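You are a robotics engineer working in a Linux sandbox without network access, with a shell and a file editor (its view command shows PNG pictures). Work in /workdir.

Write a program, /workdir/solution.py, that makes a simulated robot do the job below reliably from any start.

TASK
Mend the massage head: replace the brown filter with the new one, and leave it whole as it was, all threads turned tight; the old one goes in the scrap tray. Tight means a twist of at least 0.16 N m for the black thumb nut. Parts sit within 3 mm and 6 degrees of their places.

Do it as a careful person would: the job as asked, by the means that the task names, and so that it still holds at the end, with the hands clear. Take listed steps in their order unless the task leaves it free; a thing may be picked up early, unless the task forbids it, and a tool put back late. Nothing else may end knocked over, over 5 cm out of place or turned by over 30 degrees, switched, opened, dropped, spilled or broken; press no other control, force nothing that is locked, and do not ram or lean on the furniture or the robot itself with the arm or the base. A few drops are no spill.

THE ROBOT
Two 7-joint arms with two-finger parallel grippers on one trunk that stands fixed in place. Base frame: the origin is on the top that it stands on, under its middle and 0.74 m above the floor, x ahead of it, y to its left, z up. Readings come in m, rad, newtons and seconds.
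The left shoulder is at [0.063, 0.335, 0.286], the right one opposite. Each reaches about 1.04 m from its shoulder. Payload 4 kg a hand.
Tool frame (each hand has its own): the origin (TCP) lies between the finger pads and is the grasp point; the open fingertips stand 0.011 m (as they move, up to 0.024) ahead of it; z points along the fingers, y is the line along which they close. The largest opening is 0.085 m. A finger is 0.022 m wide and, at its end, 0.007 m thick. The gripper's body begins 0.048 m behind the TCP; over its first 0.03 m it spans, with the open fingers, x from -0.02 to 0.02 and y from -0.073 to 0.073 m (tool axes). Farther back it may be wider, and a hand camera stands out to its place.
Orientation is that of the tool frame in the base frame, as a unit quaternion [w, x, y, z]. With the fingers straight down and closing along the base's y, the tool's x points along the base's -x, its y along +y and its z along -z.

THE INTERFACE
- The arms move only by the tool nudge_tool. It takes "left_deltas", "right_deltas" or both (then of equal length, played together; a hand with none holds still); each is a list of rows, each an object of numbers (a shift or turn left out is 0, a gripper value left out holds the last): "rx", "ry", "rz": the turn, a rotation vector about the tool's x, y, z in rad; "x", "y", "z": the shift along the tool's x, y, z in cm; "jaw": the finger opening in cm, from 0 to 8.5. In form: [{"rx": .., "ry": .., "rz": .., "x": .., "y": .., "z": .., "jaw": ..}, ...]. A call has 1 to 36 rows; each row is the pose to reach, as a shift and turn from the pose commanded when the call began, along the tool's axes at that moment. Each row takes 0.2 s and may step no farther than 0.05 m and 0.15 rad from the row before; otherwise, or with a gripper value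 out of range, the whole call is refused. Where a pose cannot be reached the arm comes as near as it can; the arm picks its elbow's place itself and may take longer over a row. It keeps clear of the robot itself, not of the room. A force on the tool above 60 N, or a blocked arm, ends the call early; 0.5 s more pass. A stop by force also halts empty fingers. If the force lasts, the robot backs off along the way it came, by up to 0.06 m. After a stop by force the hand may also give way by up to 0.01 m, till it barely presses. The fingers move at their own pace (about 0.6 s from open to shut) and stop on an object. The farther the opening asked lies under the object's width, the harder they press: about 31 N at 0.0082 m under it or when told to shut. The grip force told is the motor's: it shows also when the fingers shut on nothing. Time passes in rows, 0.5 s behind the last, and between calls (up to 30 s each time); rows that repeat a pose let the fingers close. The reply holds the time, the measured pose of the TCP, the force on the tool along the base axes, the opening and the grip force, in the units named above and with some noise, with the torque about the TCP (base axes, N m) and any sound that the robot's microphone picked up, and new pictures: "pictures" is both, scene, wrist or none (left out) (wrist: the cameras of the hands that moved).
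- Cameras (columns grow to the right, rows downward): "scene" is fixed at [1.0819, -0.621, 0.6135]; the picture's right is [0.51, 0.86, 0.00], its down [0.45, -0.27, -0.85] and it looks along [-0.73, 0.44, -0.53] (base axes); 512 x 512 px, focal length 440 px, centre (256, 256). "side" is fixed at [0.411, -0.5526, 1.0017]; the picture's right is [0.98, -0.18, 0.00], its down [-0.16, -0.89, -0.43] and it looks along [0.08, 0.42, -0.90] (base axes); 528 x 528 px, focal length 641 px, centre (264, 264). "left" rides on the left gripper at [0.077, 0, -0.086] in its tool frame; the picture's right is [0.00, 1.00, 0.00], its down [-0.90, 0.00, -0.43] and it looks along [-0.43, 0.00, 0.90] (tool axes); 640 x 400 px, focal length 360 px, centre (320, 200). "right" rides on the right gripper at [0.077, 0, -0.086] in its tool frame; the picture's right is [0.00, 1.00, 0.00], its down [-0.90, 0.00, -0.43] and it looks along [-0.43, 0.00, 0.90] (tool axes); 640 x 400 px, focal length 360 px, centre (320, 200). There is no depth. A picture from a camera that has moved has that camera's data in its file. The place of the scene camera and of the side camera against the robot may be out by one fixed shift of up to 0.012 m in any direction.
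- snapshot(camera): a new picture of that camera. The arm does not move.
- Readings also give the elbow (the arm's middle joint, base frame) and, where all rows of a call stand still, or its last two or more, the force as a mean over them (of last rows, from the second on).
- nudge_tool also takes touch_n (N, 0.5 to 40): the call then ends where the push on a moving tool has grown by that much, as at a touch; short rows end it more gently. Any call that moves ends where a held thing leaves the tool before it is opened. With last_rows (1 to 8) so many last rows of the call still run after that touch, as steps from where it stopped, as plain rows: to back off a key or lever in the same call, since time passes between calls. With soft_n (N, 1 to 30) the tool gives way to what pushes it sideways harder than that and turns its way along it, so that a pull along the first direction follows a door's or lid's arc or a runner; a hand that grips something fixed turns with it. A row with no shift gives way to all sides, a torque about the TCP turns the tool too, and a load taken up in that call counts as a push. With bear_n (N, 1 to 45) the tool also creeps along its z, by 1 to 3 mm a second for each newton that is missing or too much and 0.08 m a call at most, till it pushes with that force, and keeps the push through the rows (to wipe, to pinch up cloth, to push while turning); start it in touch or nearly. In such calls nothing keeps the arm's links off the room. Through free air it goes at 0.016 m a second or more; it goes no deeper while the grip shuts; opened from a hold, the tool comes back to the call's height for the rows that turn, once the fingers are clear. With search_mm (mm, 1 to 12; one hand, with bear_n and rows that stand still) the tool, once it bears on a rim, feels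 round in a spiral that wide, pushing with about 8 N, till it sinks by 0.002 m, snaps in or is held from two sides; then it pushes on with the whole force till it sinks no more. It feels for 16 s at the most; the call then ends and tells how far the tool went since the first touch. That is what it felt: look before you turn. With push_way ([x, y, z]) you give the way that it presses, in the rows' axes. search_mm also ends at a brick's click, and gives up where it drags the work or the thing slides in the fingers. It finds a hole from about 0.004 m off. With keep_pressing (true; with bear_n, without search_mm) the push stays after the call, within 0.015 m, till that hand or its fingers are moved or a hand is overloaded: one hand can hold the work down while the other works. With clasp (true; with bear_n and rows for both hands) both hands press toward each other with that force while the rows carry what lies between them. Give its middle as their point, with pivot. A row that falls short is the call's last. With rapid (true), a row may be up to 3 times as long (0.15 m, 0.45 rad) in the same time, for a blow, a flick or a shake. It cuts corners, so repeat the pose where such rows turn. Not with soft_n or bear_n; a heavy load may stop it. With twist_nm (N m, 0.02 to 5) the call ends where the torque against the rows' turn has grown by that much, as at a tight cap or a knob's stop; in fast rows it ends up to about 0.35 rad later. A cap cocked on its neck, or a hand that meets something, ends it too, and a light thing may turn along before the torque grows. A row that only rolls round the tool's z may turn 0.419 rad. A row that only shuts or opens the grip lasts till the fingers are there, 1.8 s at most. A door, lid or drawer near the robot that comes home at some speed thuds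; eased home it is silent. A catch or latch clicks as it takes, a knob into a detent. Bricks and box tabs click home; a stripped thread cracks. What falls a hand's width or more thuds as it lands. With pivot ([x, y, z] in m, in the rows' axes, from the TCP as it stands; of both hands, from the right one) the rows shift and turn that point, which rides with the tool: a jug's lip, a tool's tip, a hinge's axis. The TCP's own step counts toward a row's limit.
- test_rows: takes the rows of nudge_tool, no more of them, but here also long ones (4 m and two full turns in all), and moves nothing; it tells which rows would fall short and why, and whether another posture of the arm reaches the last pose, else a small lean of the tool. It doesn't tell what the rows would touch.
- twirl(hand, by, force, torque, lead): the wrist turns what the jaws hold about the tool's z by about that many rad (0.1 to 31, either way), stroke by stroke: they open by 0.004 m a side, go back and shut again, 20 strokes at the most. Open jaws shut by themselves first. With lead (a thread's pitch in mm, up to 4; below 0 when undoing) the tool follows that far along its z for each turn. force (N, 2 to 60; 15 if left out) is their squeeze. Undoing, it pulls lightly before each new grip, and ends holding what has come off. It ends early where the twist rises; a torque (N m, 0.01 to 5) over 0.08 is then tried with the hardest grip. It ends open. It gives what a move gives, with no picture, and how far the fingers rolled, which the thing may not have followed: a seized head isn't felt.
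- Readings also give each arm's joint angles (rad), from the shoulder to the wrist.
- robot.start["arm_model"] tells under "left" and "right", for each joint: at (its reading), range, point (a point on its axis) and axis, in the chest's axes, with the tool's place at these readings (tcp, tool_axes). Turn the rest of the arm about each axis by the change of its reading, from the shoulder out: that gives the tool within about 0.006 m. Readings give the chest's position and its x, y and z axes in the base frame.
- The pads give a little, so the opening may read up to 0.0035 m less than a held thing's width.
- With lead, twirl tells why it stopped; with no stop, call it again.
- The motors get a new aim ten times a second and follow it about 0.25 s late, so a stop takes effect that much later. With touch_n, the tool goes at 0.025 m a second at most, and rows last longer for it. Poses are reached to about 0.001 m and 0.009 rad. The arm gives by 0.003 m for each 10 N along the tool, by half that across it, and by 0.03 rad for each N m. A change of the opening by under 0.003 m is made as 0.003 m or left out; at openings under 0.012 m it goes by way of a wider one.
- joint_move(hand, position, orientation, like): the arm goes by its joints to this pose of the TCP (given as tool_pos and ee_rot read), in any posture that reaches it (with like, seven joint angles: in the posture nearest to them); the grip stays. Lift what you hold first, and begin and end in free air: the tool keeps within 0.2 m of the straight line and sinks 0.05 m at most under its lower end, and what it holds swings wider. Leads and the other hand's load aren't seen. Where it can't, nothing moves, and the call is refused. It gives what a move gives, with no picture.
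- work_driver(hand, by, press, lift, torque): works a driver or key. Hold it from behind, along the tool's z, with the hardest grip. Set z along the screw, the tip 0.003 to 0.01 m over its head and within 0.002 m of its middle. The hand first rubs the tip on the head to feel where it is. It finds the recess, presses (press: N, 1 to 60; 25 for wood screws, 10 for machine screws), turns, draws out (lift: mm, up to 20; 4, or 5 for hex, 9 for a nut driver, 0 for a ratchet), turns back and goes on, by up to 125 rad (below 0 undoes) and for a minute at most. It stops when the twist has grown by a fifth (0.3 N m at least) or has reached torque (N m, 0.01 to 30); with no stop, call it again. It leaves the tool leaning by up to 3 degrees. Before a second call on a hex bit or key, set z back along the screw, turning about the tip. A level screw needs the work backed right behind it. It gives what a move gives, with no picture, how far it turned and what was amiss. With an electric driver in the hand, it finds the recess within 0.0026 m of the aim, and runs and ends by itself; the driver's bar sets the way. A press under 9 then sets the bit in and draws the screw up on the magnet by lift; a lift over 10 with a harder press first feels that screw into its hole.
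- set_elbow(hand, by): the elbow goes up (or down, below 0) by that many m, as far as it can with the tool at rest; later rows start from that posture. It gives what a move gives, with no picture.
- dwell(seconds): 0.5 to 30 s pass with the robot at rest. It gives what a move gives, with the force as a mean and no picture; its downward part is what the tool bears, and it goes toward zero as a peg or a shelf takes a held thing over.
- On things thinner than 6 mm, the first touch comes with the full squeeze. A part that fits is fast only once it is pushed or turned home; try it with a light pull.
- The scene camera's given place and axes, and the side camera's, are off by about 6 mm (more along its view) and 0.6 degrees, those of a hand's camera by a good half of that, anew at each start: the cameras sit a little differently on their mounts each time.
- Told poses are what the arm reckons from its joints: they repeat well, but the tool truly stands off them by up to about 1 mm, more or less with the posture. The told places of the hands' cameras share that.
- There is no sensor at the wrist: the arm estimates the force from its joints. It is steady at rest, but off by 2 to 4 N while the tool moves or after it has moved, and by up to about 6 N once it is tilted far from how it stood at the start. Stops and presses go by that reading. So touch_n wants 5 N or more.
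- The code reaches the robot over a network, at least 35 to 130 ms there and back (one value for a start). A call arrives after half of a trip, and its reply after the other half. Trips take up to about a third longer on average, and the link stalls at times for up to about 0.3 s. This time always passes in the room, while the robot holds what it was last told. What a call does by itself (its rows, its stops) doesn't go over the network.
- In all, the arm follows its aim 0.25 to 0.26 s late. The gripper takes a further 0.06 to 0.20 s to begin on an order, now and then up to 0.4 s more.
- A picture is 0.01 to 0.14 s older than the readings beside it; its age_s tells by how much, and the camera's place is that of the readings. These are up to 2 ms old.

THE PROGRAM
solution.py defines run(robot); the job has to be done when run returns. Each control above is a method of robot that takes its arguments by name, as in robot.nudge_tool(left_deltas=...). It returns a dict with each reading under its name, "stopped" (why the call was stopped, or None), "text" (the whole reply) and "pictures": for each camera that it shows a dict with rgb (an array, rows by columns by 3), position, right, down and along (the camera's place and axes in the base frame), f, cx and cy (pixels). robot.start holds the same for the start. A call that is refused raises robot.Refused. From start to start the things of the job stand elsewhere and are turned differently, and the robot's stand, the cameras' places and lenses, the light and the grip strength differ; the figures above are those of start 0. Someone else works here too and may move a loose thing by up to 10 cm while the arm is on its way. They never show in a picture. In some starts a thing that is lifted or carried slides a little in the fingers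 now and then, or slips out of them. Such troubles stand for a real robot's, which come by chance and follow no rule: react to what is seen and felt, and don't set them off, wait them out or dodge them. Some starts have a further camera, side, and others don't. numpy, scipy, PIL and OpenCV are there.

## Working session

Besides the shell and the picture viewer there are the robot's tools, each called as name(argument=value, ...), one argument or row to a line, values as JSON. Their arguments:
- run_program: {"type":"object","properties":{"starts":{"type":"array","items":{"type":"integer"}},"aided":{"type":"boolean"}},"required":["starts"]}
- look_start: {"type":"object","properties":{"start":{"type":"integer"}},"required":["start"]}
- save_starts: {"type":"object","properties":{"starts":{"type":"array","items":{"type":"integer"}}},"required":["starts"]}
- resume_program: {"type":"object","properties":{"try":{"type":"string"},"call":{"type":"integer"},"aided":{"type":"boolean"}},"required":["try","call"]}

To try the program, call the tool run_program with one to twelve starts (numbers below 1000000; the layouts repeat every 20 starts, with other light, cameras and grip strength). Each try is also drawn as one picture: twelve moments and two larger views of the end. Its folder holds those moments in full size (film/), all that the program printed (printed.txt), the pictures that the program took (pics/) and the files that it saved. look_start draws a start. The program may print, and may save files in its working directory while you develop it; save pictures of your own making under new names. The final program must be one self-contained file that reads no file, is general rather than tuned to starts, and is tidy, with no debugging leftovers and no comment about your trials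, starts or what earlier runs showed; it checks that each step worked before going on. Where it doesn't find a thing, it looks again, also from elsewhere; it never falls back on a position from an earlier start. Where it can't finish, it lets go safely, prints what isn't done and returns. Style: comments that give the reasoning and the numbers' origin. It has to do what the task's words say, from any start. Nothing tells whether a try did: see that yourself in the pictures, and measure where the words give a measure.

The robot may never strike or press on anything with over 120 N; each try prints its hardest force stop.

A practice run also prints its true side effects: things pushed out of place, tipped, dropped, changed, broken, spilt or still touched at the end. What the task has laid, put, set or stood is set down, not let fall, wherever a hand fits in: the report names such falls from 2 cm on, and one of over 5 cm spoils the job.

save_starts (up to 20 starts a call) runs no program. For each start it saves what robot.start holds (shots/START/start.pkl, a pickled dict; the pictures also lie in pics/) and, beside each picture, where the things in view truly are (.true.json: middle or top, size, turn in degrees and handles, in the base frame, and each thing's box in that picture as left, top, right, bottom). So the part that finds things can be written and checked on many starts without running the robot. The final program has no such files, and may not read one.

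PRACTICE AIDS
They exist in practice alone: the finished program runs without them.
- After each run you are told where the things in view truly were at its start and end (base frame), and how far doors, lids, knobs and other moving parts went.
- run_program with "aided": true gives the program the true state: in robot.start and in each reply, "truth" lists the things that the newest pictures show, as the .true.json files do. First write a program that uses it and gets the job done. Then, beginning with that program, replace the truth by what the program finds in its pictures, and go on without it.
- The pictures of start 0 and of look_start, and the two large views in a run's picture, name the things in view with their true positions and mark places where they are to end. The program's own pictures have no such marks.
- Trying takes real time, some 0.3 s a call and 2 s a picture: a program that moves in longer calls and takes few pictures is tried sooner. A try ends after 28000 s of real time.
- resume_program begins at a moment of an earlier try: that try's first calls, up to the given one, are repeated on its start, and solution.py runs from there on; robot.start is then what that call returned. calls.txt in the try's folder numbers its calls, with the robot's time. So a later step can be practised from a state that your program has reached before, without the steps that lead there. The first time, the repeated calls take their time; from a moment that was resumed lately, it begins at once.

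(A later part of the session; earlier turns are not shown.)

run_program(
  starts=[7002,7112,7213,7314,7415,7516,7618,7719,7800,7901,8011,8109],
)

```text
start 7002: the program ran to its end; ended at 889 s after 381 calls; force stops 0; side effects: none; picture: runs/049_start7002/film.png
truly, at the start (base frame, m): massage head middle [0.4, -0.221, 0.043], turned 9.0 degrees; new filter middle [0.145, -0.168, 0.018], turned 12.0 degrees; green roller middle [0.378, -0.237, 0.055], turned 9.0 degrees; green roller middle [0.426, -0.23, 0.055], turned 9.0 degrees; grey sealing frame middle [0.402, -0.234, 0.069], turned 9.0 degrees; black thumb nut middle [0.333, -0.245, 0.075], turned 9.0 degrees; black thumb nut middle [0.471, -0.223, 0.075], turned 9.0 degrees; brown filter middle [0.402, -0.234, 0.027], turned 9.0 degrees; scrap tray top [0.606, -0.169, 0.012], turned -2.0 degrees; service board middle [0.414, -0.207, 0.004], turned -2.0 degrees; service leaflet middle [0.526, 0.271, 0.133], turned 2.0 degrees; scrap tray middle [0.606, -0.169, 0.019], turned -2.0 degrees
truly, at the end (base frame, m): massage head middle [0.4, -0.221, 0.043], turned 9.0 degrees; new filter middle [0.402, -0.233, 0.027], turned -171.0 degrees; green roller middle [0.378, -0.237, 0.054], turned 9.0 degrees; green roller middle [0.426, -0.23, 0.054], turned 9.0 degrees; grey sealing frame middle [0.403, -0.234, 0.069], turned 9.0 degrees; black thumb nut middle [0.333, -0.245, 0.075], turned 79.0 degrees; black thumb nut middle [0.471, -0.223, 0.075], turned 132.0 degrees; brown filter middle [0.606, -0.168, 0.023], turned -2.0 degrees; scrap tray top [0.606, -0.169, 0.012], turned -2.0 degrees; service board middle [0.414, -0.207, 0.004], turned -2.0 degrees; scrap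 tray middle [0.606, -0.169, 0.019], turned -2.0 degrees; service leaflet middle [0.526, 0.271, 0.133], turned 2.0 degrees
Done: the new filter is in, both nuts are tight and the old filter is in the tray.

start 7112: the program ran to its end; ended at 888 s after 383 calls; force stops 0; side effects: none; picture: runs/049_start7112/film.png
truly, at the start (base frame, m): massage head middle [0.421, -0.24, 0.043], turned -11.0 degrees; new filter middle [0.197, -0.168, 0.019], turned -76.0 degrees; green roller middle [0.395, -0.248, 0.055], turned -11.0 degrees; green roller middle [0.442, -0.257, 0.055], turned -11.0 degrees; grey sealing frame middle [0.419, -0.252, 0.069], turned -11.0 degrees; black thumb nut middle [0.35, -0.239, 0.075], turned -11.0 degrees; black thumb nut middle [0.487, -0.266, 0.075], turned -11.0 degrees; brown filter middle [0.419, -0.252, 0.027], turned -11.0 degrees; scrap tray top [0.632, -0.206, 0.012], turned -3.0 degrees; service board middle [0.44, -0.243, 0.004], turned -3.0 degrees; scrap tray middle [0.632, -0.206, 0.019], turned -3.0 degrees; service leaflet middle [0.495, 0.283, 0.133], turned 5.0 degrees
truly, at the end (base frame, m): massage head middle [0.421, -0.241, 0.043], turned -11.0 degrees; new filter middle [0.419, -0.254, 0.027], turned -11.0 degrees; green roller middle [0.396, -0.249, 0.054], turned -11.0 degrees; green roller middle [0.442, -0.258, 0.054], turned -11.0 degrees; grey sealing frame middle [0.418, -0.254, 0.069], turned -11.0 degrees; black thumb nut middle [0.35, -0.24, 0.075], turned 160.0 degrees; black thumb nut middle [0.487, -0.266, 0.075], turned 130.0 degrees; brown filter middle [0.633, -0.208, 0.023], turned 178.0 degrees; scrap tray top [0.633, -0.206, 0.012], turned -3.0 degrees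; service board middle [0.441, -0.243, 0.004], turned -3.0 degrees; scrap tray middle [0.633, -0.206, 0.019], turned -3.0 degrees; service leaflet middle [0.495, 0.283, 0.133], turned 5.0 degrees
Done: the new filter is in, both nuts are tight and the old filter is in the tray.

start 7213: the program ran to its end; ended at 807 s after 349 calls; force stops 0; side effects: none; picture: runs/049_start7213/film.png
truly, at the start (base frame, m): massage head middle [0.386, 0.141, 0.043], turned 38.0 degrees; new filter middle [0.281, -0.006, 0.019], turned -70.0 degrees; green roller middle [0.375, 0.116, 0.055], turned 38.0 degrees; green roller middle [0.413, 0.146, 0.055], turned 38.0 degrees; grey sealing frame middle [0.394, 0.131, 0.069], turned 38.0 degrees; black thumb nut middle [0.339, 0.087, 0.075], turned 38.0 degrees; black thumb nut middle [0.449, 0.174, 0.075], turned 38.0 degrees; brown filter middle [0.394, 0.131, 0.027], turned 38.0 degrees; scrap tray top [0.525, 0.291, 0.012], turned 37.0 degrees; service board middle [0.4, 0.141, 0.004], turned 37.0 degrees; scrap tray middle [0.525, 0.291, 0.019], turned 37.0 degrees; purple towel middle [0.341, 0.786, 0.02], its own corners [[0.283, 0.736, 0.003], [0.382, 0.718, 0.007], [0.477, 0.813, 0.008], [0.232, 0.783, 0.009]], 29% lying open
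truly, at the end (base frame, m): massage head middle [0.383, 0.142, 0.043], turned 36.0 degrees; new filter middle [0.39, 0.132, 0.027], turned 37.0 degrees; green roller middle [0.371, 0.118, 0.054], turned 36.0 degrees; green roller middle [0.41, 0.146, 0.054], turned 36.0 degrees; grey sealing frame middle [0.391, 0.132, 0.069], turned 36.0 degrees; black thumb nut middle [0.334, 0.091, 0.075], turned 119.0 degrees; black thumb nut middle [0.447, 0.173, 0.075], turned 142.0 degrees; brown filter middle [0.526, 0.289, 0.023], turned 37.0 degrees; scrap tray top [0.525, 0.291, 0.012], turned 37.0 degrees; service board middle [0.4, 0.141, 0.004], turned 37.0 degrees; scrap tray middle [0.525, 0.291, 0.019], turned 37.0 degrees
Done: the new filter is in, both nuts are tight and the old filter is in the tray.

start 7314: the program ran to its end; ended at 1055 s after 478 calls; force stops 0; side effects: none; picture: runs/049_start7314/film.png
truly, at the start (base frame, m): massage head middle [0.267, -0.1, 0.043], turned 79.0 degrees; new filter middle [0.237, -0.289, 0.019], turned 125.0 degrees; green roller middle [0.275, -0.126, 0.055], turned 79.0 degrees; green roller middle [0.284, -0.079, 0.055], turned 79.0 degrees; grey sealing frame middle [0.28, -0.103, 0.069], turned 79.0 degrees; black thumb nut middle [0.267, -0.171, 0.075], turned 79.0 degrees; black thumb nut middle [0.293, -0.034, 0.075], turned 79.0 degrees; brown filter middle [0.28, -0.103, 0.027], turned 79.0 degrees; scrap tray top [0.216, 0.066, 0.012], turned 89.0 degrees; scrap tray middle [0.216, 0.066, 0.019], turned 89.0 degrees; service board middle [0.257, -0.125, 0.004], turned 89.0 degrees
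truly, at the end (base frame, m): massage head middle [0.269, -0.099, 0.043], turned 78.0 degrees; new filter middle [0.282, -0.101, 0.027], turned -102.0 degrees; green roller middle [0.277, -0.124, 0.054], turned 78.0 degrees; green roller middle [0.288, -0.078, 0.054], turned 78.0 degrees; grey sealing frame middle [0.281, -0.102, 0.069], turned 78.0 degrees; black thumb nut middle [0.267, -0.17, 0.075], turned -119.0 degrees; black thumb nut middle [0.297, -0.033, 0.075], turned -156.0 degrees; brown filter middle [0.218, 0.066, 0.023], turned 89.0 degrees; scrap tray top [0.217, 0.066, 0.012], turned 89.0 degrees; service board middle [0.257, -0.125, 0.004], turned 89.0 degrees; scrap tray middle [0.217, 0.066, 0.019], turned 89.0 degrees
Setback: the brown filter does not reach the floor of the tray.
Setback: the arm fell short.
Setback: the brown filter slipped out.
Setback: the fingers missed the thumb nut.
Done: the new filter is in, both nuts are tight and the old filter is in the tray.

start 7415: the program ran to its end; ended at 843 s after 344 calls; force stops 0; side effects: none; picture: runs/049_start7415/film.png
truly, at the start (base frame, m): massage head middle [0.264, -0.152, 0.043], turned 95.0 degrees; new filter middle [0.252, -0.299, 0.019], turned -25.0 degrees; green roller middle [0.279, -0.175, 0.055], turned 95.0 degrees; green roller middle [0.274, -0.127, 0.055], turned 95.0 degrees; grey sealing frame middle [0.277, -0.151, 0.069], turned 95.0 degrees; black thumb nut middle [0.283, -0.22, 0.075], turned 95.0 degrees; black thumb nut middle [0.27, -0.081, 0.075], turned 95.0 degrees; brown filter middle [0.277, -0.151, 0.027], turned 95.0 degrees; scrap tray top [0.217, 0.043, 0.012], turned 90.0 degrees; service board middle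 [0.262, -0.147, 0.004], turned 90.0 degrees; scrap tray middle [0.217, 0.043, 0.019], turned 90.0 degrees
truly, at the end (base frame, m): massage head middle [0.264, -0.152, 0.043], turned 95.0 degrees; new filter middle [0.277, -0.151, 0.027], turned 95.0 degrees; green roller middle [0.279, -0.175, 0.054], turned 95.0 degrees; green roller middle [0.276, -0.127, 0.054], turned 95.0 degrees; grey sealing frame middle [0.276, -0.151, 0.069], turned 96.0 degrees; black thumb nut middle [0.283, -0.22, 0.075], turned -99.0 degrees; black thumb nut middle [0.27, -0.081, 0.075], turned -158.0 degrees; brown filter middle [0.218, 0.043, 0.023], turned 90.0 degrees; scrap tray top [0.218, 0.043, 0.012], turned 90.0 degrees; service board middle [0.262, -0.147, 0.004], turned 90.0 degrees; scrap tray middle [0.218, 0.043, 0.019], turned 90.0 degrees
Done: the new filter is in, both nuts are tight and the old filter is in the tray.

start 7516: the program ran to its end; ended at 852 s after 371 calls; force stops 0; side effects: none; picture: runs/049_start7516/film.png
truly, at the start (base frame, m): massage head middle [0.51, -0.235, 0.043], turned -9.0 degrees; new filter middle [0.359, -0.228, 0.019], turned -52.0 degrees; green roller middle [0.485, -0.244, 0.055], turned -9.0 degrees; green roller middle [0.532, -0.251, 0.055], turned -9.0 degrees; grey sealing frame middle [0.508, -0.248, 0.069], turned -9.0 degrees; black thumb nut middle [0.439, -0.237, 0.075], turned -9.0 degrees; black thumb nut middle [0.578, -0.258, 0.075], turned -9.0 degrees; brown filter middle [0.508, -0.248, 0.027], turned -9.0 degrees; scrap tray top [0.717, -0.175, 0.012], turned 4.0 degrees; service board middle [0.531, -0.234, 0.004], turned 4.0 degrees; service leaflet middle [0.529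, 0.268, 0.133], turned 6.0 degrees
truly, at the end (base frame, m): massage head middle [0.51, -0.235, 0.043], turned -9.0 degrees; new filter middle [0.508, -0.247, 0.027], turned -9.0 degrees; green roller middle [0.483, -0.245, 0.054], turned -9.0 degrees; green roller middle [0.531, -0.252, 0.054], turned -9.0 degrees; grey sealing frame middle [0.508, -0.248, 0.069], turned -9.0 degrees; black thumb nut middle [0.438, -0.237, 0.075], turned 61.0 degrees; black thumb nut middle [0.577, -0.259, 0.075], turned 122.0 degrees; brown filter middle [0.717, -0.176, 0.023], turned -175.0 degrees; scrap tray top [0.717, -0.175, 0.012], turned 4.0 degrees; service board middle [0.531, -0.234, 0.004], turned 4.0 degrees; scrap tray middle [0.717, -0.175, 0.019], turned 4.0 degrees; service leaflet middle [0.529, 0.268, 0.133], turned 6.0 degrees
Done: the new filter is in, both nuts are tight and the old filter is in the tray.

start 7618: the program ran to its end; ended at 887 s after 366 calls; force stops 0; side effects: none; picture: runs/049_start7618/film.png
truly, at the start (base frame, m): massage head middle [0.58, -0.212, 0.043], turned -6.0 degrees; new filter middle [0.337, -0.155, 0.019], turned -24.0 degrees; green roller middle [0.555, -0.223, 0.055], turned -6.0 degrees; green roller middle [0.603, -0.228, 0.055], turned -6.0 degrees; grey sealing frame middle [0.579, -0.225, 0.069], turned -6.0 degrees; black thumb nut middle [0.51, -0.218, 0.075], turned -6.0 degrees; black thumb nut middle [0.649, -0.232, 0.075], turned -6.0 degrees; brown filter middle [0.579, -0.225, 0.027], turned -6.0 degrees; scrap tray top [0.757, -0.163, 0.012], turned -1.0 degrees; service leaflet middle [0.491, 0.284, 0.133], turned 0.0 degrees; service board middle [0.566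, -0.204, 0.004], turned -1.0 degrees; scrap tray middle [0.757, -0.163, 0.019], turned -1.0 degrees
truly, at the end (base frame, m): massage head middle [0.579, -0.212, 0.043], turned -6.0 degrees; new filter middle [0.578, -0.225, 0.027], turned -6.0 degrees; green roller middle [0.555, -0.224, 0.054], turned -6.0 degrees; green roller middle [0.603, -0.227, 0.054], turned -6.0 degrees; grey sealing frame middle [0.577, -0.224, 0.069], turned -6.0 degrees; black thumb nut middle [0.508, -0.217, 0.075], turned 165.0 degrees; black thumb nut middle [0.648, -0.232, 0.075], turned 126.0 degrees; brown filter middle [0.757, -0.166, 0.023], turned 179.0 degrees; scrap tray top [0.757, -0.163, 0.012], turned -1.0 degrees; service board middle [0.566, -0.204, 0.004], turned -1.0 degrees; scrap tray middle [0.757, -0.163, 0.019], turned -1.0 degrees; service leaflet middle [0.491, 0.284, 0.133], turned 0.0 degrees
Setback: stopped in row 3 (right hand): the held thing left the tool; the commanded pose is now the measured one.
Done: the new filter is in, both nuts are tight and the old filter is in the tray.

start 7719: the program ran to its end; ended at 839 s after 367 calls; force stops 0; side effects: none; picture: runs/049_start7719/film.png
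truly, at the start (base frame, m): massage head middle [0.469, -0.226, 0.043], turned -2.0 degrees; new filter middle [0.31, -0.217, 0.019], turned -93.0 degrees; green roller middle [0.444, -0.238, 0.055], turned -2.0 degrees; green roller middle [0.492, -0.24, 0.055], turned -2.0 degrees; grey sealing frame middle [0.468, -0.239, 0.069], turned -2.0 degrees; black thumb nut middle [0.398, -0.237, 0.075], turned -2.0 degrees; black thumb nut middle [0.538, -0.242, 0.075], turned -2.0 degrees; brown filter middle [0.468, -0.239, 0.027], turned -2.0 degrees; scrap tray top [0.711, -0.199, 0.012], turned -6.0 degrees; service board middle [0.517, -0.222, 0.004], turned -6.0 degrees; scrap tray middle [0.711, -0.199, 0.019], turned -6.0 degrees; service leaflet middle [0.444, 0.271, 0.133], turned 3.0 degrees
truly, at the end (base frame, m): massage head middle [0.469, -0.226, 0.043], turned -3.0 degrees; new filter middle [0.469, -0.24, 0.027], turned -2.0 degrees; green roller middle [0.445, -0.238, 0.054], turned -3.0 degrees; green roller middle [0.493, -0.241, 0.054], turned 177.0 degrees; grey sealing frame middle [0.468, -0.239, 0.069], turned -2.0 degrees; black thumb nut middle [0.398, -0.236, 0.075], turned 105.0 degrees; black thumb nut middle [0.538, -0.242, 0.075], turned 137.0 degrees; brown filter middle [0.712, -0.197, 0.023], turned -6.0 degrees; scrap tray top [0.712, -0.198, 0.012], turned -6.0 degrees; service board middle [0.518, -0.222, 0.004], turned -7.0 degrees; service leaflet middle [0.444, 0.271, 0.133], turned 3.0 degrees; scrap tray middle [0.712, -0.198, 0.019], turned -6.0 degrees
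Setback: stopped in row 2 (right hand): the held thing left the tool; the commanded pose is now the measured one.
Done: the new filter is in, both nuts are tight and the old filter is in the tray.

start 7800: the program ran to its end; ended at 825 s after 348 calls; force stops 0; side effects: none; picture: runs/049_start7800/film.png
truly, at the start (base frame, m): massage head middle [0.393, -0.223, 0.043], turned 8.0 degrees; new filter middle [0.224, -0.153, 0.019], turned 23.0 degrees; green roller middle [0.371, -0.239, 0.055], turned 8.0 degrees; green roller middle [0.419, -0.233, 0.055], turned 8.0 degrees; grey sealing frame middle [0.395, -0.236, 0.069], turned 8.0 degrees; black thumb nut middle [0.326, -0.246, 0.075], turned 8.0 degrees; black thumb nut middle [0.464, -0.226, 0.075], turned 8.0 degrees; brown filter middle [0.395, -0.236, 0.027], turned 8.0 degrees; scrap tray top [0.631, -0.162, 0.012], turned -1.0 degrees; service leaflet middle [0.445, 0.284, 0.133], turned -1.0 degrees; service board middle [0.44, -0.204, 0.004], turned -1.0 degrees; scrap tray middle [0.631, -0.162, 0.019], turned -1.0 degrees
truly, at the end (base frame, m): massage head middle [0.393, -0.223, 0.043], turned 8.0 degrees; new filter middle [0.394, -0.236, 0.027], turned 8.0 degrees; green roller middle [0.372, -0.24, 0.054], turned 8.0 degrees; green roller middle [0.419, -0.233, 0.054], turned 8.0 degrees; grey sealing frame middle [0.394, -0.236, 0.069], turned 8.0 degrees; black thumb nut middle [0.325, -0.246, 0.075], turned 119.0 degrees; black thumb nut middle [0.464, -0.226, 0.075], turned 145.0 degrees; brown filter middle [0.631, -0.16, 0.023], turned -1.0 degrees; scrap tray top [0.631, -0.162, 0.012], turned -1.0 degrees; service board middle [0.44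, -0.204, 0.004], turned -1.0 degrees; service leaflet middle [0.445, 0.284, 0.133], turned -1.0 degrees; scrap tray middle [0.631, -0.162, 0.019], turned -1.0 degrees
Done: the new filter is in, both nuts are tight and the old filter is in the tray.

start 7901: the program ran to its end; ended at 849 s after 358 calls; force stops 0; side effects: none; picture: runs/049_start7901/film.png
truly, at the start (base frame, m): massage head middle [0.472, -0.22, 0.043], turned 8.0 degrees; new filter middle [0.264, -0.237, 0.019], turned 69.0 degrees; green roller middle [0.45, -0.236, 0.055], turned 8.0 degrees; green roller middle [0.498, -0.23, 0.055], turned 8.0 degrees; grey sealing frame middle [0.474, -0.233, 0.069], turned 8.0 degrees; black thumb nut middle [0.405, -0.242, 0.075], turned 8.0 degrees; black thumb nut middle [0.544, -0.223, 0.075], turned 8.0 degrees; brown filter middle [0.474, -0.233, 0.027], turned 8.0 degrees; scrap tray top [0.645, -0.159, 0.012], turned 0.0 degrees; service leaflet middle [0.459, 0.264, 0.133], turned 0.0 degrees; service board middle [0.456, -0.205, 0.004], turned 0.0 degrees; scrap tray middle [0.645, -0.159, 0.019], turned 0.0 degrees
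truly, at the end (base frame, m): massage head middle [0.473, -0.219, 0.043], turned 8.0 degrees; new filter middle [0.476, -0.232, 0.027], turned 8.0 degrees; green roller middle [0.451, -0.236, 0.054], turned 8.0 degrees; green roller middle [0.499, -0.229, 0.054], turned 8.0 degrees; grey sealing frame middle [0.475, -0.232, 0.069], turned 8.0 degrees; black thumb nut middle [0.406, -0.242, 0.075], turned 54.0 degrees; black thumb nut middle [0.545, -0.222, 0.075], turned 109.0 degrees; brown filter middle [0.647, -0.157, 0.023], turned 1.0 degrees; scrap tray top [0.646, -0.159, 0.012], turned 0.0 degrees; service board middle [0.456, -0.205, 0.004], turned 0.0 degrees; scrap tray middle [0.646, -0.159, 0.019], turned 0.0 degrees; service leaflet middle [0.459, 0.264, 0.133], turned 0.0 degrees
Done: the new filter is in, both nuts are tight and the old filter is in the tray.

start 8011: the program ran to its end; ended at 836 s after 354 calls; force stops 0; side effects: none; picture: runs/049_start8011/film.png
truly, at the start (base frame, m): massage head middle [0.381, -0.237, 0.043], turned 2.0 degrees; new filter middle [0.163, -0.195, 0.019], turned 86.0 degrees; green roller middle [0.357, -0.251, 0.055], turned 2.0 degrees; green roller middle [0.405, -0.249, 0.055], turned 2.0 degrees; grey sealing frame middle [0.381, -0.25, 0.069], turned 2.0 degrees; black thumb nut middle [0.311, -0.253, 0.075], turned 2.0 degrees; black thumb nut middle [0.451, -0.247, 0.075], turned 2.0 degrees; brown filter middle [0.381, -0.25, 0.027], turned 2.0 degrees; scrap tray top [0.607, -0.16, 0.012], turned 2.0 degrees; service board middle [0.419, -0.213, 0.004], turned 2.0 degrees; scrap tray middle [0.607, -0.16, 0.019], turned 2.0 degrees; service leaflet middle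 [0.504, 0.264, 0.133], turned -5.0 degrees
truly, at the end (base frame, m): massage head middle [0.381, -0.236, 0.043], turned 3.0 degrees; new filter middle [0.383, -0.25, 0.027], turned 2.0 degrees; green roller middle [0.358, -0.25, 0.054], turned 3.0 degrees; green roller middle [0.406, -0.249, 0.054], turned 3.0 degrees; grey sealing frame middle [0.382, -0.249, 0.069], turned 2.0 degrees; black thumb nut middle [0.312, -0.253, 0.075], turned 142.0 degrees; black thumb nut middle [0.452, -0.246, 0.075], turned 173.0 degrees; brown filter middle [0.608, -0.157, 0.023], turned 3.0 degrees; scrap tray top [0.608, -0.159, 0.012], turned 2.0 degrees; service board middle [0.42, -0.213, 0.004], turned 2.0 degrees; service leaflet middle [0.504, 0.264, 0.133], turned -5.0 degrees; scrap tray middle [0.608, -0.159, 0.019], turned 2.0 degrees
Done: the new filter is in, both nuts are tight and the old filter is in the tray.

start 8109: the program ran to its end; ended at 891 s after 381 calls; force stops 0; side effects: none; picture: runs/049_start8109/film.png
truly, at the start (base frame, m): massage head middle [0.288, -0.114, 0.043], turned 85.0 degrees; new filter middle [0.266, -0.264, 0.019], turned -124.0 degrees; green roller middle [0.299, -0.139, 0.055], turned 85.0 degrees; green roller middle [0.303, -0.091, 0.055], turned 85.0 degrees; grey sealing frame middle [0.301, -0.115, 0.069], turned 85.0 degrees; black thumb nut middle [0.295, -0.185, 0.075], turned 85.0 degrees; black thumb nut middle [0.307, -0.045, 0.075], turned 85.0 degrees; brown filter middle [0.301, -0.115, 0.027], turned 85.0 degrees; scrap tray top [0.222, 0.046, 0.012], turned 89.0 degrees; service board middle [0.264, -0.145, 0.004], turned 89.0 degrees; scrap tray middle [0.222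, 0.046, 0.019], turned 89.0 degrees
truly, at the end (base frame, m): massage head middle [0.288, -0.114, 0.043], turned 85.0 degrees; new filter middle [0.3, -0.115, 0.027], turned 85.0 degrees; green roller middle [0.298, -0.139, 0.054], turned 85.0 degrees; green roller middle [0.303, -0.092, 0.054], turned 85.0 degrees; grey sealing frame middle [0.301, -0.114, 0.069], turned 85.0 degrees; black thumb nut middle [0.294, -0.185, 0.075], turned 128.0 degrees; black thumb nut middle [0.307, -0.046, 0.075], turned -179.0 degrees; brown filter middle [0.224, 0.045, 0.023], turned 89.0 degrees; scrap tray top [0.223, 0.045, 0.012], turned 89.0 degrees; service board middle [0.264, -0.145, 0.004], turned 89.0 degrees; scrap tray middle [0.223, 0.045, 0.019], turned 89.0 degrees
Done: the new filter is in, both nuts are tight and the old filter is in the tray.
```

```bash
cd /workdir && cmp solution.py final.py && echo same && wc -l solution.py && python3 -m py_compile solution.py && ls -la solution.py && ls -d runs/049* && for s in 7314 7618 7719; do echo "== $s"; cat runs/049_start$s/printed.txt; done
```

```text
same
1609 solution.py
-rw-r--r-- 1 agent agent 80910 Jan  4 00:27 solution.py
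runs/049_start7002
runs/049_start7112
runs/049_start7213
runs/049_start7314
runs/049_start7415
runs/049_start7516
runs/049_start7618
runs/049_start7719
runs/049_start7800
runs/049_start7901
runs/049_start8011
runs/049_start8109
== 7314
Setback: the brown filter does not reach the floor of the tray.
Setback: the arm fell short.
Setback: the brown filter slipped out.
Setback: the fingers missed the thumb nut.
Done: the new filter is in, both nuts are tight and the old filter is in the tray.
== 7618
Setback: stopped in row 3 (right hand): the held thing left the tool; the commanded pose is now the measured one.
Done: the new filter is in, both nuts are tight and the old filter is in the tray.
== 7719
Setback: stopped in row 2 (right hand): the held thing left the tool; the commanded pose is now the measured one.
Done: the new filter is in, both nuts are tight and the old filter is in the tray.
```

View /workdir/runs/049_start7314/film.png

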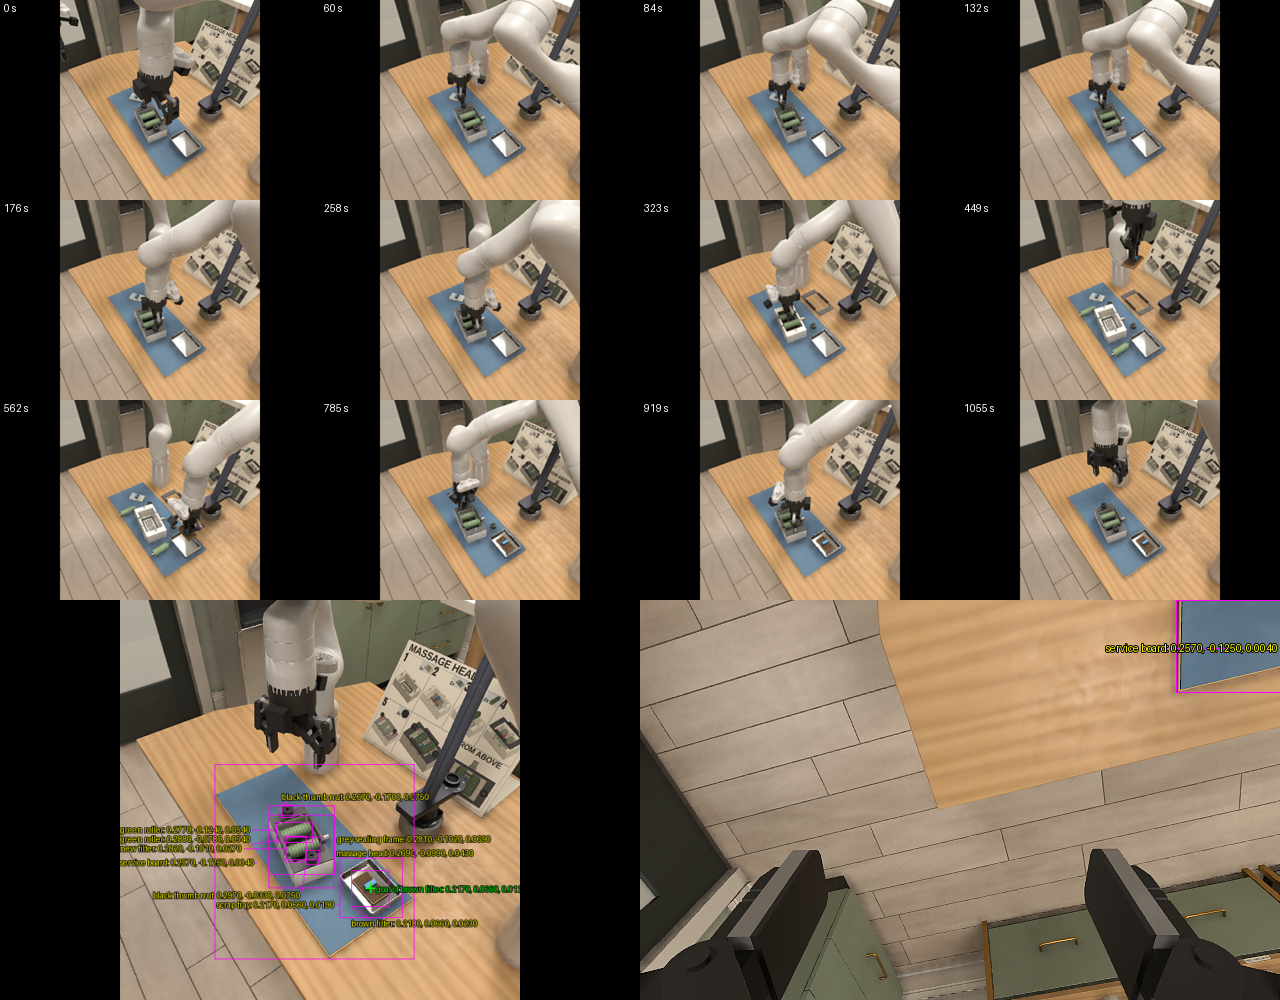

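```bash
cd /workdir && ls runs/049_start7314 runs/049_start7314/film && ls runs/049_start7314/pics | wc -l && wc -l runs/049_start7314/calls.txt && head -5 runs/049_start7314/calls.txt | cut -c1-300 && grep -n "does not reach\|fell short\|slipped out\|fingers missed" solution.py
```

```text
runs/049_start7314:
calls.txt
film
film.png
pics
printed.txt
solution.py

runs/049_start7314/film:
00_0s.png
01_60s.png
02_84s.png
03_132s.png
04_176s.png
05_258s.png
06_323s.png
07_449s.png
08_562s.png
09_785s.png
10_919s.png
11_1055s.png
214
478 runs/049_start7314/calls.txt
1 2.0 s nudge_tool
2 6.9 s joint_move
3 8.0 s nudge_tool
4 15.7 s joint_move
5 17.9 s nudge_tool
727:            self.aim, stopped = self.tool, stopped or 'the arm fell short'
1224:            raise Setback(f'the {self.held.name} slipped out')
1245:        raise Setback(f'the fingers missed the {part.name}')
1296:            raise Setback(f'the {part.name} slipped out')
1391:            raise Setback(f'the {part.name} does not reach the floor of the tray')
```

```bash
cd /workdir && cut -c1-170 runs/049_start7314/calls.txt | awk 'NR>=150 && NR<=330'
```

```text
150 388.6 s nudge_tool
151 389.6 s nudge_tool
152 392.0 s nudge_tool
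153 394.0 s nudge_tool
154 394.1 s snapshot
155 396.8 s nudge_tool
156 396.8 s snapshot
157 400.3 s nudge_tool
158 400.3 s snapshot
159 404.2 s nudge_tool
160 404.3 s snapshot
161 407.0 s nudge_tool
162 407.1 s snapshot
163 410.3 s nudge_tool
164 410.4 s snapshot
165 413.6 s nudge_tool
166 413.7 s snapshot
167 417.7 s nudge_tool
168 417.7 s snapshot
169 420.8 s nudge_tool
170 420.8 s snapshot
171 424.9 s nudge_tool
172 424.9 s snapshot
173 431.1 s nudge_tool
174 431.2 s snapshot
175 433.5 s nudge_tool
176 433.5 s snapshot
177 437.2 s nudge_tool
178 437.2 s snapshot
179 443.8 s nudge_tool
180 446.0 s nudge_tool
181 448.7 s joint_move
182 451.9 s nudge_tool
183 451.9 s snapshot
184 454.8 s nudge_tool
185 454.9 s snapshot
186 458.3 s nudge_tool
187 458.4 s snapshot
188 464.7 s nudge_tool
189 464.8 s snapshot
190 467.6 s nudge_tool
191 467.6 s snapshot
192 472.2 s nudge_tool
193 472.3 s snapshot
194 475.5 s nudge_tool
195 475.6 s snapshot
196 480.3 s nudge_tool
197 480.4 s snapshot
198 483.4 s nudge_tool
199 483.5 s snapshot
200 487.9 s nudge_tool
201 488.0 s snapshot
202 496.1 s nudge_tool
203 496.1 s snapshot
204 499.6 s nudge_tool
205 499.6 s snapshot
206 503.6 s nudge_tool
207 503.6 s snapshot
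208 507.3 s nudge_tool
209 507.4 s snapshot
210 510.9 s nudge_tool
211 510.9 s snapshot
212 514.4 s nudge_tool
213 514.4 s snapshot
214 518.3 s nudge_tool
215 518.4 s snapshot
216 522.6 s nudge_tool
217 522.7 s snapshot
218 526.8 s nudge_tool
219 526.8 s snapshot
220 528.9 s nudge_tool
221 529.8 s nudge_tool
222 532.4 s nudge_tool
223 533.4 s nudge_tool
224 535.5 s nudge_tool
225 537.8 s nudge_tool
226 537.8 s snapshot
227 539.8 s nudge_tool
228 539.9 s snapshot
229 543.3 s nudge_tool
230 543.4 s snapshot
231 549.7 s nudge_tool
232 549.8 s snapshot
233 551.0 s nudge_tool
234 551.9 s nudge_tool
235 554.1 s nudge_tool
236 555.3 s nudge_tool
237 556.2 s nudge_tool
238 557.4 s nudge_tool
239 558.7 s nudge_tool
240 559.9 s nudge_tool
241 559.9 s snapshot
242 562.0 s nudge_tool
243 563.0 s nudge_tool
244 565.5 s nudge_tool
245 566.4 s nudge_tool
246 568.0 s nudge_tool
247 568.0 s snapshot
248 572.1 s nudge_tool
249 572.2 s snapshot
250 574.0 s nudge_tool
251 574.1 s snapshot
252 577.5 s nudge_tool
253 577.6 s snapshot
254 582.0 s nudge_tool
255 582.1 s snapshot
256 583.3 s nudge_tool
257 584.3 s nudge_tool
258 586.4 s nudge_tool
259 587.6 s nudge_tool
260 588.5 s nudge_tool
261 589.9 s nudge_tool
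262 591.4 s nudge_tool
263 595.8 s nudge_tool
264 595.8 s snapshot
265 598.0 s nudge_tool
266 602.4 s nudge_tool
267 603.9 s nudge_tool
268 605.0 s nudge_tool
269 606.6 s nudge_tool
270 606.6 s snapshot
271 609.4 s nudge_tool
272 609.4 s snapshot
273 610.7 s nudge_tool
274 616.4 s nudge_tool
275 617.3 s nudge_tool
276 618.3 s nudge_tool
277 619.5 s nudge_tool
278 620.8 s nudge_tool
279 622.0 s nudge_tool
280 622.0 s snapshot
281 623.9 s nudge_tool
282 629.9 s nudge_tool
283 631.1 s nudge_tool
284 632.9 s nudge_tool
285 632.9 s snapshot
286 634.4 s nudge_tool
287 634.4 s snapshot
288 635.6 s nudge_tool
289 636.7 s nudge_tool
290 638.9 s nudge_tool
291 640.0 s nudge_tool
292 641.0 s nudge_tool
293 642.2 s nudge_tool
294 643.5 s nudge_tool
295 649.3 s nudge_tool
296 649.4 s snapshot
297 651.5 s nudge_tool
298 654.7 s nudge_tool
299 656.5 s nudge_tool
300 657.6 s nudge_tool
301 659.0 s nudge_tool
302 659.0 s snapshot
303 665.2 s nudge_tool
304 665.3 s snapshot
305 666.6 s nudge_tool
306 667.7 s nudge_tool
307 669.8 s nudge_tool
308 670.8 s nudge_tool
309 671.8 s nudge_tool
310 672.9 s nudge_tool
311 674.3 s nudge_tool
312 676.4 s nudge_tool
313 676.5 s snapshot
314 678.7 s nudge_tool
315 681.8 s nudge_tool
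316 683.8 s nudge_tool
317 684.9 s nudge_tool
318 686.3 s nudge_tool
319 686.4 s snapshot
320 690.2 s nudge_tool
321 690.3 s snapshot
322 691.6 s nudge_tool
323 692.5 s nudge_tool
324 694.7 s nudge_tool
325 695.9 s nudge_tool
326 696.8 s nudge_tool
327 698.0 s nudge_tool
328 699.5 s nudge_tool
329 702.7 s nudge_tool
330 702.7 s snapshot
```

```bash
cd /workdir && sed -n 690,790p solution.py && echo ...... && sed -n 1195,1420p solution.py
```

```text
        self.play(self.path([perch(self.bearing(self.aim), self.wrist(self.aim))], 0.04))
        T = perch(bearing, wrist)
        try:
            self.reply = self.robot.joint_move(
                hand=self.hand, position=T[:3, 3].tolist(), like=self.posture(T).tolist(),
                orientation=np.roll(Rotation.from_matrix(T[:3, :3]).as_quat(), 1).tolist())
            self.aim = self.tool if self.reply['stopped'] else T
        except self.robot.Refused:      # then in the posture that the arm has
            for between in np.linspace(self.bearing(self.aim), bearing, 5):
                self.play(self.path([perch(between, self.wrist(self.aim))], 0.04))
        self.cramped = False

    def rows(self, poses):
        steps = [inv(self.aim) @ T for T in poses]
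        return [dict(zip(('x', 'y', 'z', 'rx', 'ry', 'rz'),
                         np.r_[100 * step[:3, 3], rotvec_of(step)].tolist())) for step in steps]

    def manages(self, *goals):
        """The robot's own word on a way; unlike `reaches`, it heeds every link of both arms."""
        poses = self.path(goals, 0.04)
        rows = self.rows(poses[::-(len(poses) // 36 + 1)][::-1])
        return 'fall short' not in self.robot.test_rows(**{f'{self.hand}_deltas': rows})['text']

    def play(self, poses, openings=None, **options):
        """One call through the poses, with openings by row; returns why it stopped, if it did."""
        rows = self.rows(poses)
        for i, opening in (openings or {}).items():
            rows[i]['jaw'] = 100 * float(min(opening, WIDEST))
        self.reply = self.robot.nudge_tool(**{f'{self.hand}_deltas': rows}, **options)
        miss = inv(poses[-1]) @ self.tool
        stopped = self.reply['stopped']
        if 'bear_n' in options and not stopped:
            # The press leaves the commanded pose deeper than the tool, by some 0.4 mm a newton.
            self.aim = at_height(poses[-1], self.tool[2, 3] - 0.4 * MM * options['bear_n'])
        elif stopped or norm(miss[:3, 3]) > 5 * MM or norm(rotvec_of(miss)) > 0.05:
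            self.cramped |= not stopped
            self.aim, stopped = self.tool, stopped or 'the arm fell short'
        else:
            self.aim = poses[-1]
        return stopped

    def path(self, goals, step):
        """Rows along straight lines; the wrist turns through its middle, never past its ends."""
        poses = [self.aim]
        for goal in goals:
            start = poses[-1]
            spin = self.wrist(goal) + self.bearing(goal) - self.wrist(start) - self.bearing(start)
            lean = rotvec_of(inv(start) @ pose(yaw=-spin) @ goal)
            shift = goal[:3, 3] - start[:3, 3]
            count = int(max(norm(shift) / step, (abs(spin) + norm(lean)) / 0.14)) + 1
            for share in np.arange(1, count + 1) / count:
                poses.append(pose(yaw=share * spin) @ start @ turn(*share * lean))
                poses[-1][:3, 3] = start[:3, 3] + share * shift
        return poses[1:]

    def move(self, *goals, opening=None, step=0.04):
        """Moves through free air; meeting anything there is a setback."""
        poses = self.path(goals, step)
        for first in range(0, len(poses), 36):
            stopped = self.play(poses[first:first + 36], opening and {0: opening})
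            if stopped:
                raise Setback(stopped)

    def jaws(self, opening):
        self.play([self.aim], {0: opening})

    def rolled(self, goal, step, rise=0.):
        """Rows to a goal that differs by a turn about the fingers, over which the tool rises."""
        angle = self.wrist(self.aim) - self.wrist(goal)
        count = int(abs(angle) / step) + 1
        # The first row takes up any other offset, as only a plain roll may turn this fast.
        return [raised(goal, -left * rise) @ pose(yaw=-left * angle)
                for left in np.linspace(1, 0, count + 1)]


# ---------------------------------------------------------------------------------------------
# What is where, kept up to date with the working hand's camera.

BOARD_TOP = 8 * MM
BOARD_HUES = -0.29, 0.03    # its warmth and greenness without a cast, see `View`
TRAVEL = 0.135              # TCP height at which a held part passes 1 cm over the whole head
CLOSE = 0.19                # the camera's height over a thing for a close look: 0.6 mm a pixel
SURE = 0.55                 # the least share of matching edges that a true pose has
CERTAIN = 0.78              # the greatest share that a false pose reaches
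CAMERA = pose(0.077, 0, -0.086)     # in the tool frame, from the robot's description
REST = {'left': 0.2, 'right': -1.0}     # bearings at which an idle arm is out of the other's way


class Bench:
    def __init__(self, robot):
        self.robot = robot
        self.arm = None
        self.mount, self.cast = np.eye(4), (0, 0)       # the hand camera's errors
        # The part in the hand, the tool's pose on it, and its width between the pads.
        self.held = self.grip = self.width = None
        self.slid = False               # whether that part may have shifted in the fingers
        self.tried = []                 # tool poses tried in vain, so that the next try differs
        self.overview = []
        self.board = Part('board', BOARD, [(BLUE, 520, 220)], BOARD_TOP)
        self.housing = Part('massage head', HOUSING, [(PLAIN, 164, 90)], 45 * MM)
......
             for cost, grip, width in part.grips(T) if cost < 1])

    def reserve(self, part):
        """Keeps a place free for the part; failing that, asks for less and looks from elsewhere."""
        for wanted in (0.4, 0, 0, 0):
            for T in self.places(part):
                if self.room(part, T) > wanted:
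                    part.spot = T
                    return
            self.overview.append(self.look_at(self.housing.pose, 0.4, self.overview))
        raise Stuck(f'there is no free place for the {part.name}')

    # Picking up and setting down.

    def approach(self, tool):
        """Goes over `tool` and, if upright and away from the head, on to 3 cm short of it."""
        near_head = apart(tool, self.housing.pose) < 0.12 + 0.08 * (self.held is self.frame)
        self.fly(hover(tool))
        if tilt_of(tool) < 0.1 and not near_head:
            self.arm.move(tool @ pose(z=-0.03))

    def dropped(self):
        """Whether the jaws have shut farther than their pads' give of 3.5 mm explains."""
        return self.held and self.arm.read('grip_width') < self.width - 4 * MM

    def feel(self, goal):
        """Creeps toward the goal until it touches something."""
        self.arm.play(self.arm.path([goal], 4 * MM)[:36], touch_n=6)
        if self.dropped():
            raise Setback(f'the {self.held.name} slipped out')

    def settle(self, goal, enough):
        """Feels its way to the goal. A stop above `enough` may be noise, so it must repeat."""
        for _ in range(4):
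            before = self.arm.tool[2, 3]
            self.feel(goal)
            if self.arm.tool[2, 3] < enough or before - self.arm.tool[2, 3] < 1.5 * MM:
                break
        return self.arm.tool[2, 3] < enough

    def close_on(self, part, tool, width):
        self.tried.append(tool)
        self.approach(tool)
        if self.settle(tool, tool[2, 3] + 2.5 * MM):
            self.arm.jaws(0)
            if abs(self.arm.read('grip_width') - width) < 3.5 * MM:
                self.tried.clear()
                return
        (self.housing if part.seated else part).sure = False
        self.let_go(width)
        raise Setback(f'the fingers missed the {part.name}')

    def let_go(self, width):
        self.arm.jaws(max(width + GAP, self.arm.read('grip_width')))
        if self.held:
            self.note(self.held, self.arm.tool @ inv(self.grip))
        self.held = None
        self.arm.move(self.arm.aim @ pose(z=-0.01), hover(self.arm.aim), step=0.02)

    def lift(self, part, grip, width):
        """Raises the gripped part, slowly for the 2 cm in which it may still be guided."""
        arm, start = self.arm, self.arm.aim
        force = min(arm.read('force')[2], 2)    # the reading's offset; more than that is a push
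        # The pads have centred the part between them; along them it stays where it was.
        x, _, z = (inv(part.pose @ grip) @ arm.tool @ pose(z=TIP))[:3, 3]
        arm.move(raised(start, 6 * MM), step=3 * MM)
        # A part that drags the head along pulls with 8 N; a free one reads 3 N at most.
        if force - arm.read('force')[2] > 5.5:
            arm.move(start, step=3 * MM)
            raise Setback(f'the {part.name} does not come free')
        self.held, self.grip, self.width = part, grip @ pose(x, 0, z - TIP), width
        part.seated = self.slid = False
        arm.move(raised(start, 0.02), step=5 * MM)
        # A part that lay aslant hangs lower until the hand has turned it level.
        sag = 2 * np.abs(part.pose[2, :2]) @ part.shape.high[:2]
        arm.move(at_height(start, hover(start)[2, 3] + sag), step=0.02)

    def take(self, part, goal):
        """Picks the part up so that it can be brought to the goal."""
        if self.held is part:
            return
        anchor = self.housing if part.seated else part
        self.find(anchor)
        grip, width = self.best_grip(part, goal)
        self.fly(hover(part.pose @ grip), width + GAP)
        self.confirm(self.picture(), anchor)
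        self.close_on(part, self.way_in(part, grip, width)[1], width)
        self.lift(part, grip, width)

    def carry(self, goal):
        """Brings the held part over the goal and sees there how it sits in the fingers.

        Returns that view and the part's turn against the goal.
        """
        part, arm = self.held, self.arm
        cost, twin = self.best_turn(part, goal, self.grip, self.width, arm.aim)
        if cost == np.inf or cost > CLASH and tilt_of(self.grip) > 0.1:
            self.turn_over(part)
            raise Setback(f'the {part.name} needs another grip')
        self.fly(hover(goal @ twin @ self.grip))
        if self.dropped():
            raise Setback(f'the {part.name} slipped out')
        view, pads = self.picture(), arm.tool @ pose(z=TIP - 6 * MM)
        play = (0, 0.5 * MM, 0, 0, 0, 0.005 * part.turns[2])    # what the pads themselves allow
        T, share = self.fit(view, part, part.pose, (MM, 0, 0, 0, 0, 0), play, pads)
        self.slid |= norm((T - part.pose)[:3, 3]) > 2 * MM or share <= SURE
        # It can slide and swing between the pads; so free a fit gains 0.1 even if it has not.
        other, more = self.fit(view, part, part.pose, (0.03, 0, 0.01, 0, 0.3, 0), play, pads)
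        ends = part.shape.low, part.shape.high
        if more > max(SURE, share + 0.15) and norm(carried(other - T, ends)) > 3 * MM:
            T, share, self.slid = other, more, True
        if share > SURE:
            part.pose, self.grip = T, inv(T) @ arm.tool
        return view, twin

    def lower(self, goal):
        """Sets the held part down at the goal; tells whether it got all the way."""
        tool = goal @ self.grip
        self.approach(tool)
        return self.settle(raised(tool, -8 * MM), tool[2, 3] + 5 * MM)

    def insert(self, goal):
        """Like `lower`, for a seat that leaves the part only about 1 mm of play.

        A part that lands on the rim is lifted and tried a little aside, since rubbing it about
        would drag the loose housing along.
        """
        arm, entry = self.arm, self.held.entry
        self.approach(goal @ self.grip)
        for distance, angle in PROBES:
            tool = goal @ self.grip @ pose(distance * np.cos(angle), distance * np.sin(angle))
            self.feel(raised(tool, entry + 3 * MM))
            # Friction in the joints leaves the tool up to 1 mm off: correct for what is read.
            wanted, now = (at_height(level(T @ inv(self.grip)), 0) for T in (tool, arm.tool))
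            if self.settle(wanted @ inv(now) @ raised(tool, -8 * MM), tool[2, 3] + 2.5 * MM):
                return True
            if abs(arm.tool[2, 3] - tool[2, 3] - entry) > 3 * MM:   # not the rim that stops it
                break
        return False

    def park(self, part):
        """Lays the part aside."""
        self.find(self.housing if part.seated else part)
        if part.spot is None or not self.room(part, part.spot):
            self.reserve(part)
        self.take(part, part.spot)
        _, twin = self.carry(part.spot)
        if not self.lower(part.spot @ twin) and not self.slid:
            self.reserve(part)
            raise Setback(f'something lies where the {part.name} was to go')
        self.let_go(self.width)
        self.note(part, self.resting(part, part.pose))
        self.confirm(self.picture(), part)

    def turn_over(self, part):
        """Sets the held part down as nearly upright as the hand can turn it."""
        arm, best = self.arm, (np.inf,)
        lean = np.clip(np.arctan2(self.grip[2, 0], -self.grip[2, 2]), -0.95 * STEEP, 0.95 * STEEP)
        for spot in islice(self.places(part), 0, None, 25):
            for twin in part.twins:
                T = (pose(yaw=yaw_of(spot @ twin) + yaw_of(self.grip)) @ DOWN @ turn(y=lean)
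                     @ inv(self.grip))
                points = carried(T, part.shape.creases[:, 0])
                T[:3, 3] += spot[:3, 3] - [*points.mean(0)[:2], points[:, 2].min() + part.ride]
                swing = abs(arm.wrist(T @ self.grip) - arm.wrist(arm.aim))
                # For the next grip the hand will need as much room on the opposite side.
                opposite = spot @ pose(yaw=PI) @ inv(spot) @ T
                now, then = (self.trouble(part, at, self.grip, self.width, 0.02)
                             for at in (T, opposite))
                tool = T @ self.grip
                repeats = sum(apart(tool, miss) < 0.06 for miss in self.tried)
                cost = now + min(then, CLASH / 2) + swing + CLASH * repeats
                if cost < best[0] and arm.manages(hover(tool), tool):
                    best = cost, T, tool
            if best[0] < CLASH / 2:
                break
        if best[0] == np.inf:
            raise Stuck(f'there is no room to turn the {part.name} over')
        _, T, tool = best
        self.tried.append(tool)
        # Gripped askew, it may touch down a little early; from that height it takes no harm.
        if not self.lower(T) and not self.slid and arm.tool[2, 3] > tool[2, 3] + 0.015:
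            raise Setback(f'something is in the way of turning the {part.name} over')
        self.tried.clear()
        self.let_go(self.width)
        part.sure = False

    def scrap(self, part):
        """Lays the part in the middle of the tray."""
        tray = self.tray
        self.find(tray)
        self.take(part, tray.pose @ TRAY_FLOOR)
        view, twin = self.carry(tray.pose @ TRAY_FLOOR)
        self.confirm(view, tray)
        if not self.lower(tray.pose @ TRAY_FLOOR @ twin) and not self.slid:
            tray.sure = False
            raise Setback(f'the {part.name} does not reach the floor of the tray')
        self.let_go(self.width)
        self.note(part, at_height(level(part.pose), (tray.pose @ TRAY_FLOOR)[2, 3]))
        self.check_place(part, tray, TRAY_FLOOR, 0.02)

    def seat(self, part):
        """Puts the part in its place in the housing; a nut sinks to where its thread begins."""
        seat = raised(part.seat, THREAD * (part in self.nuts))
        place, width, _ = part.holds[0]
        for last in (False, False, True):
            self.find(self.housing)
            self.take(part, self.housing.pose @ seat)
            proper = (tilt_of(self.grip) < 0.1 and self.width == width
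                      and norm(self.grip[:2, 3]) < norm(place[:2, 3]) + 5 * MM)
            if last or proper and not self.slid:
                view, twin = self.carry(self.housing.pose @ seat)
                if last or not self.slid:
                    break
            self.park(part)             # to grip it afresh, upright and in its middle
        self.confirm(view, self.housing)
        if not self.insert(self.housing.pose @ seat @ twin):
            self.slid = True
            raise Setback(f'the {part.name} does not go in')
        self.let_go(self.width)
        self.note(part, self.housing.pose @ seat @ twin)
        self.check_place(part, self.housing, seat, 3 * MM)
        part.seated = True

    def check_place(self, part, base, place, tolerance):
        """Sees that the part lies at its place on the base."""
```

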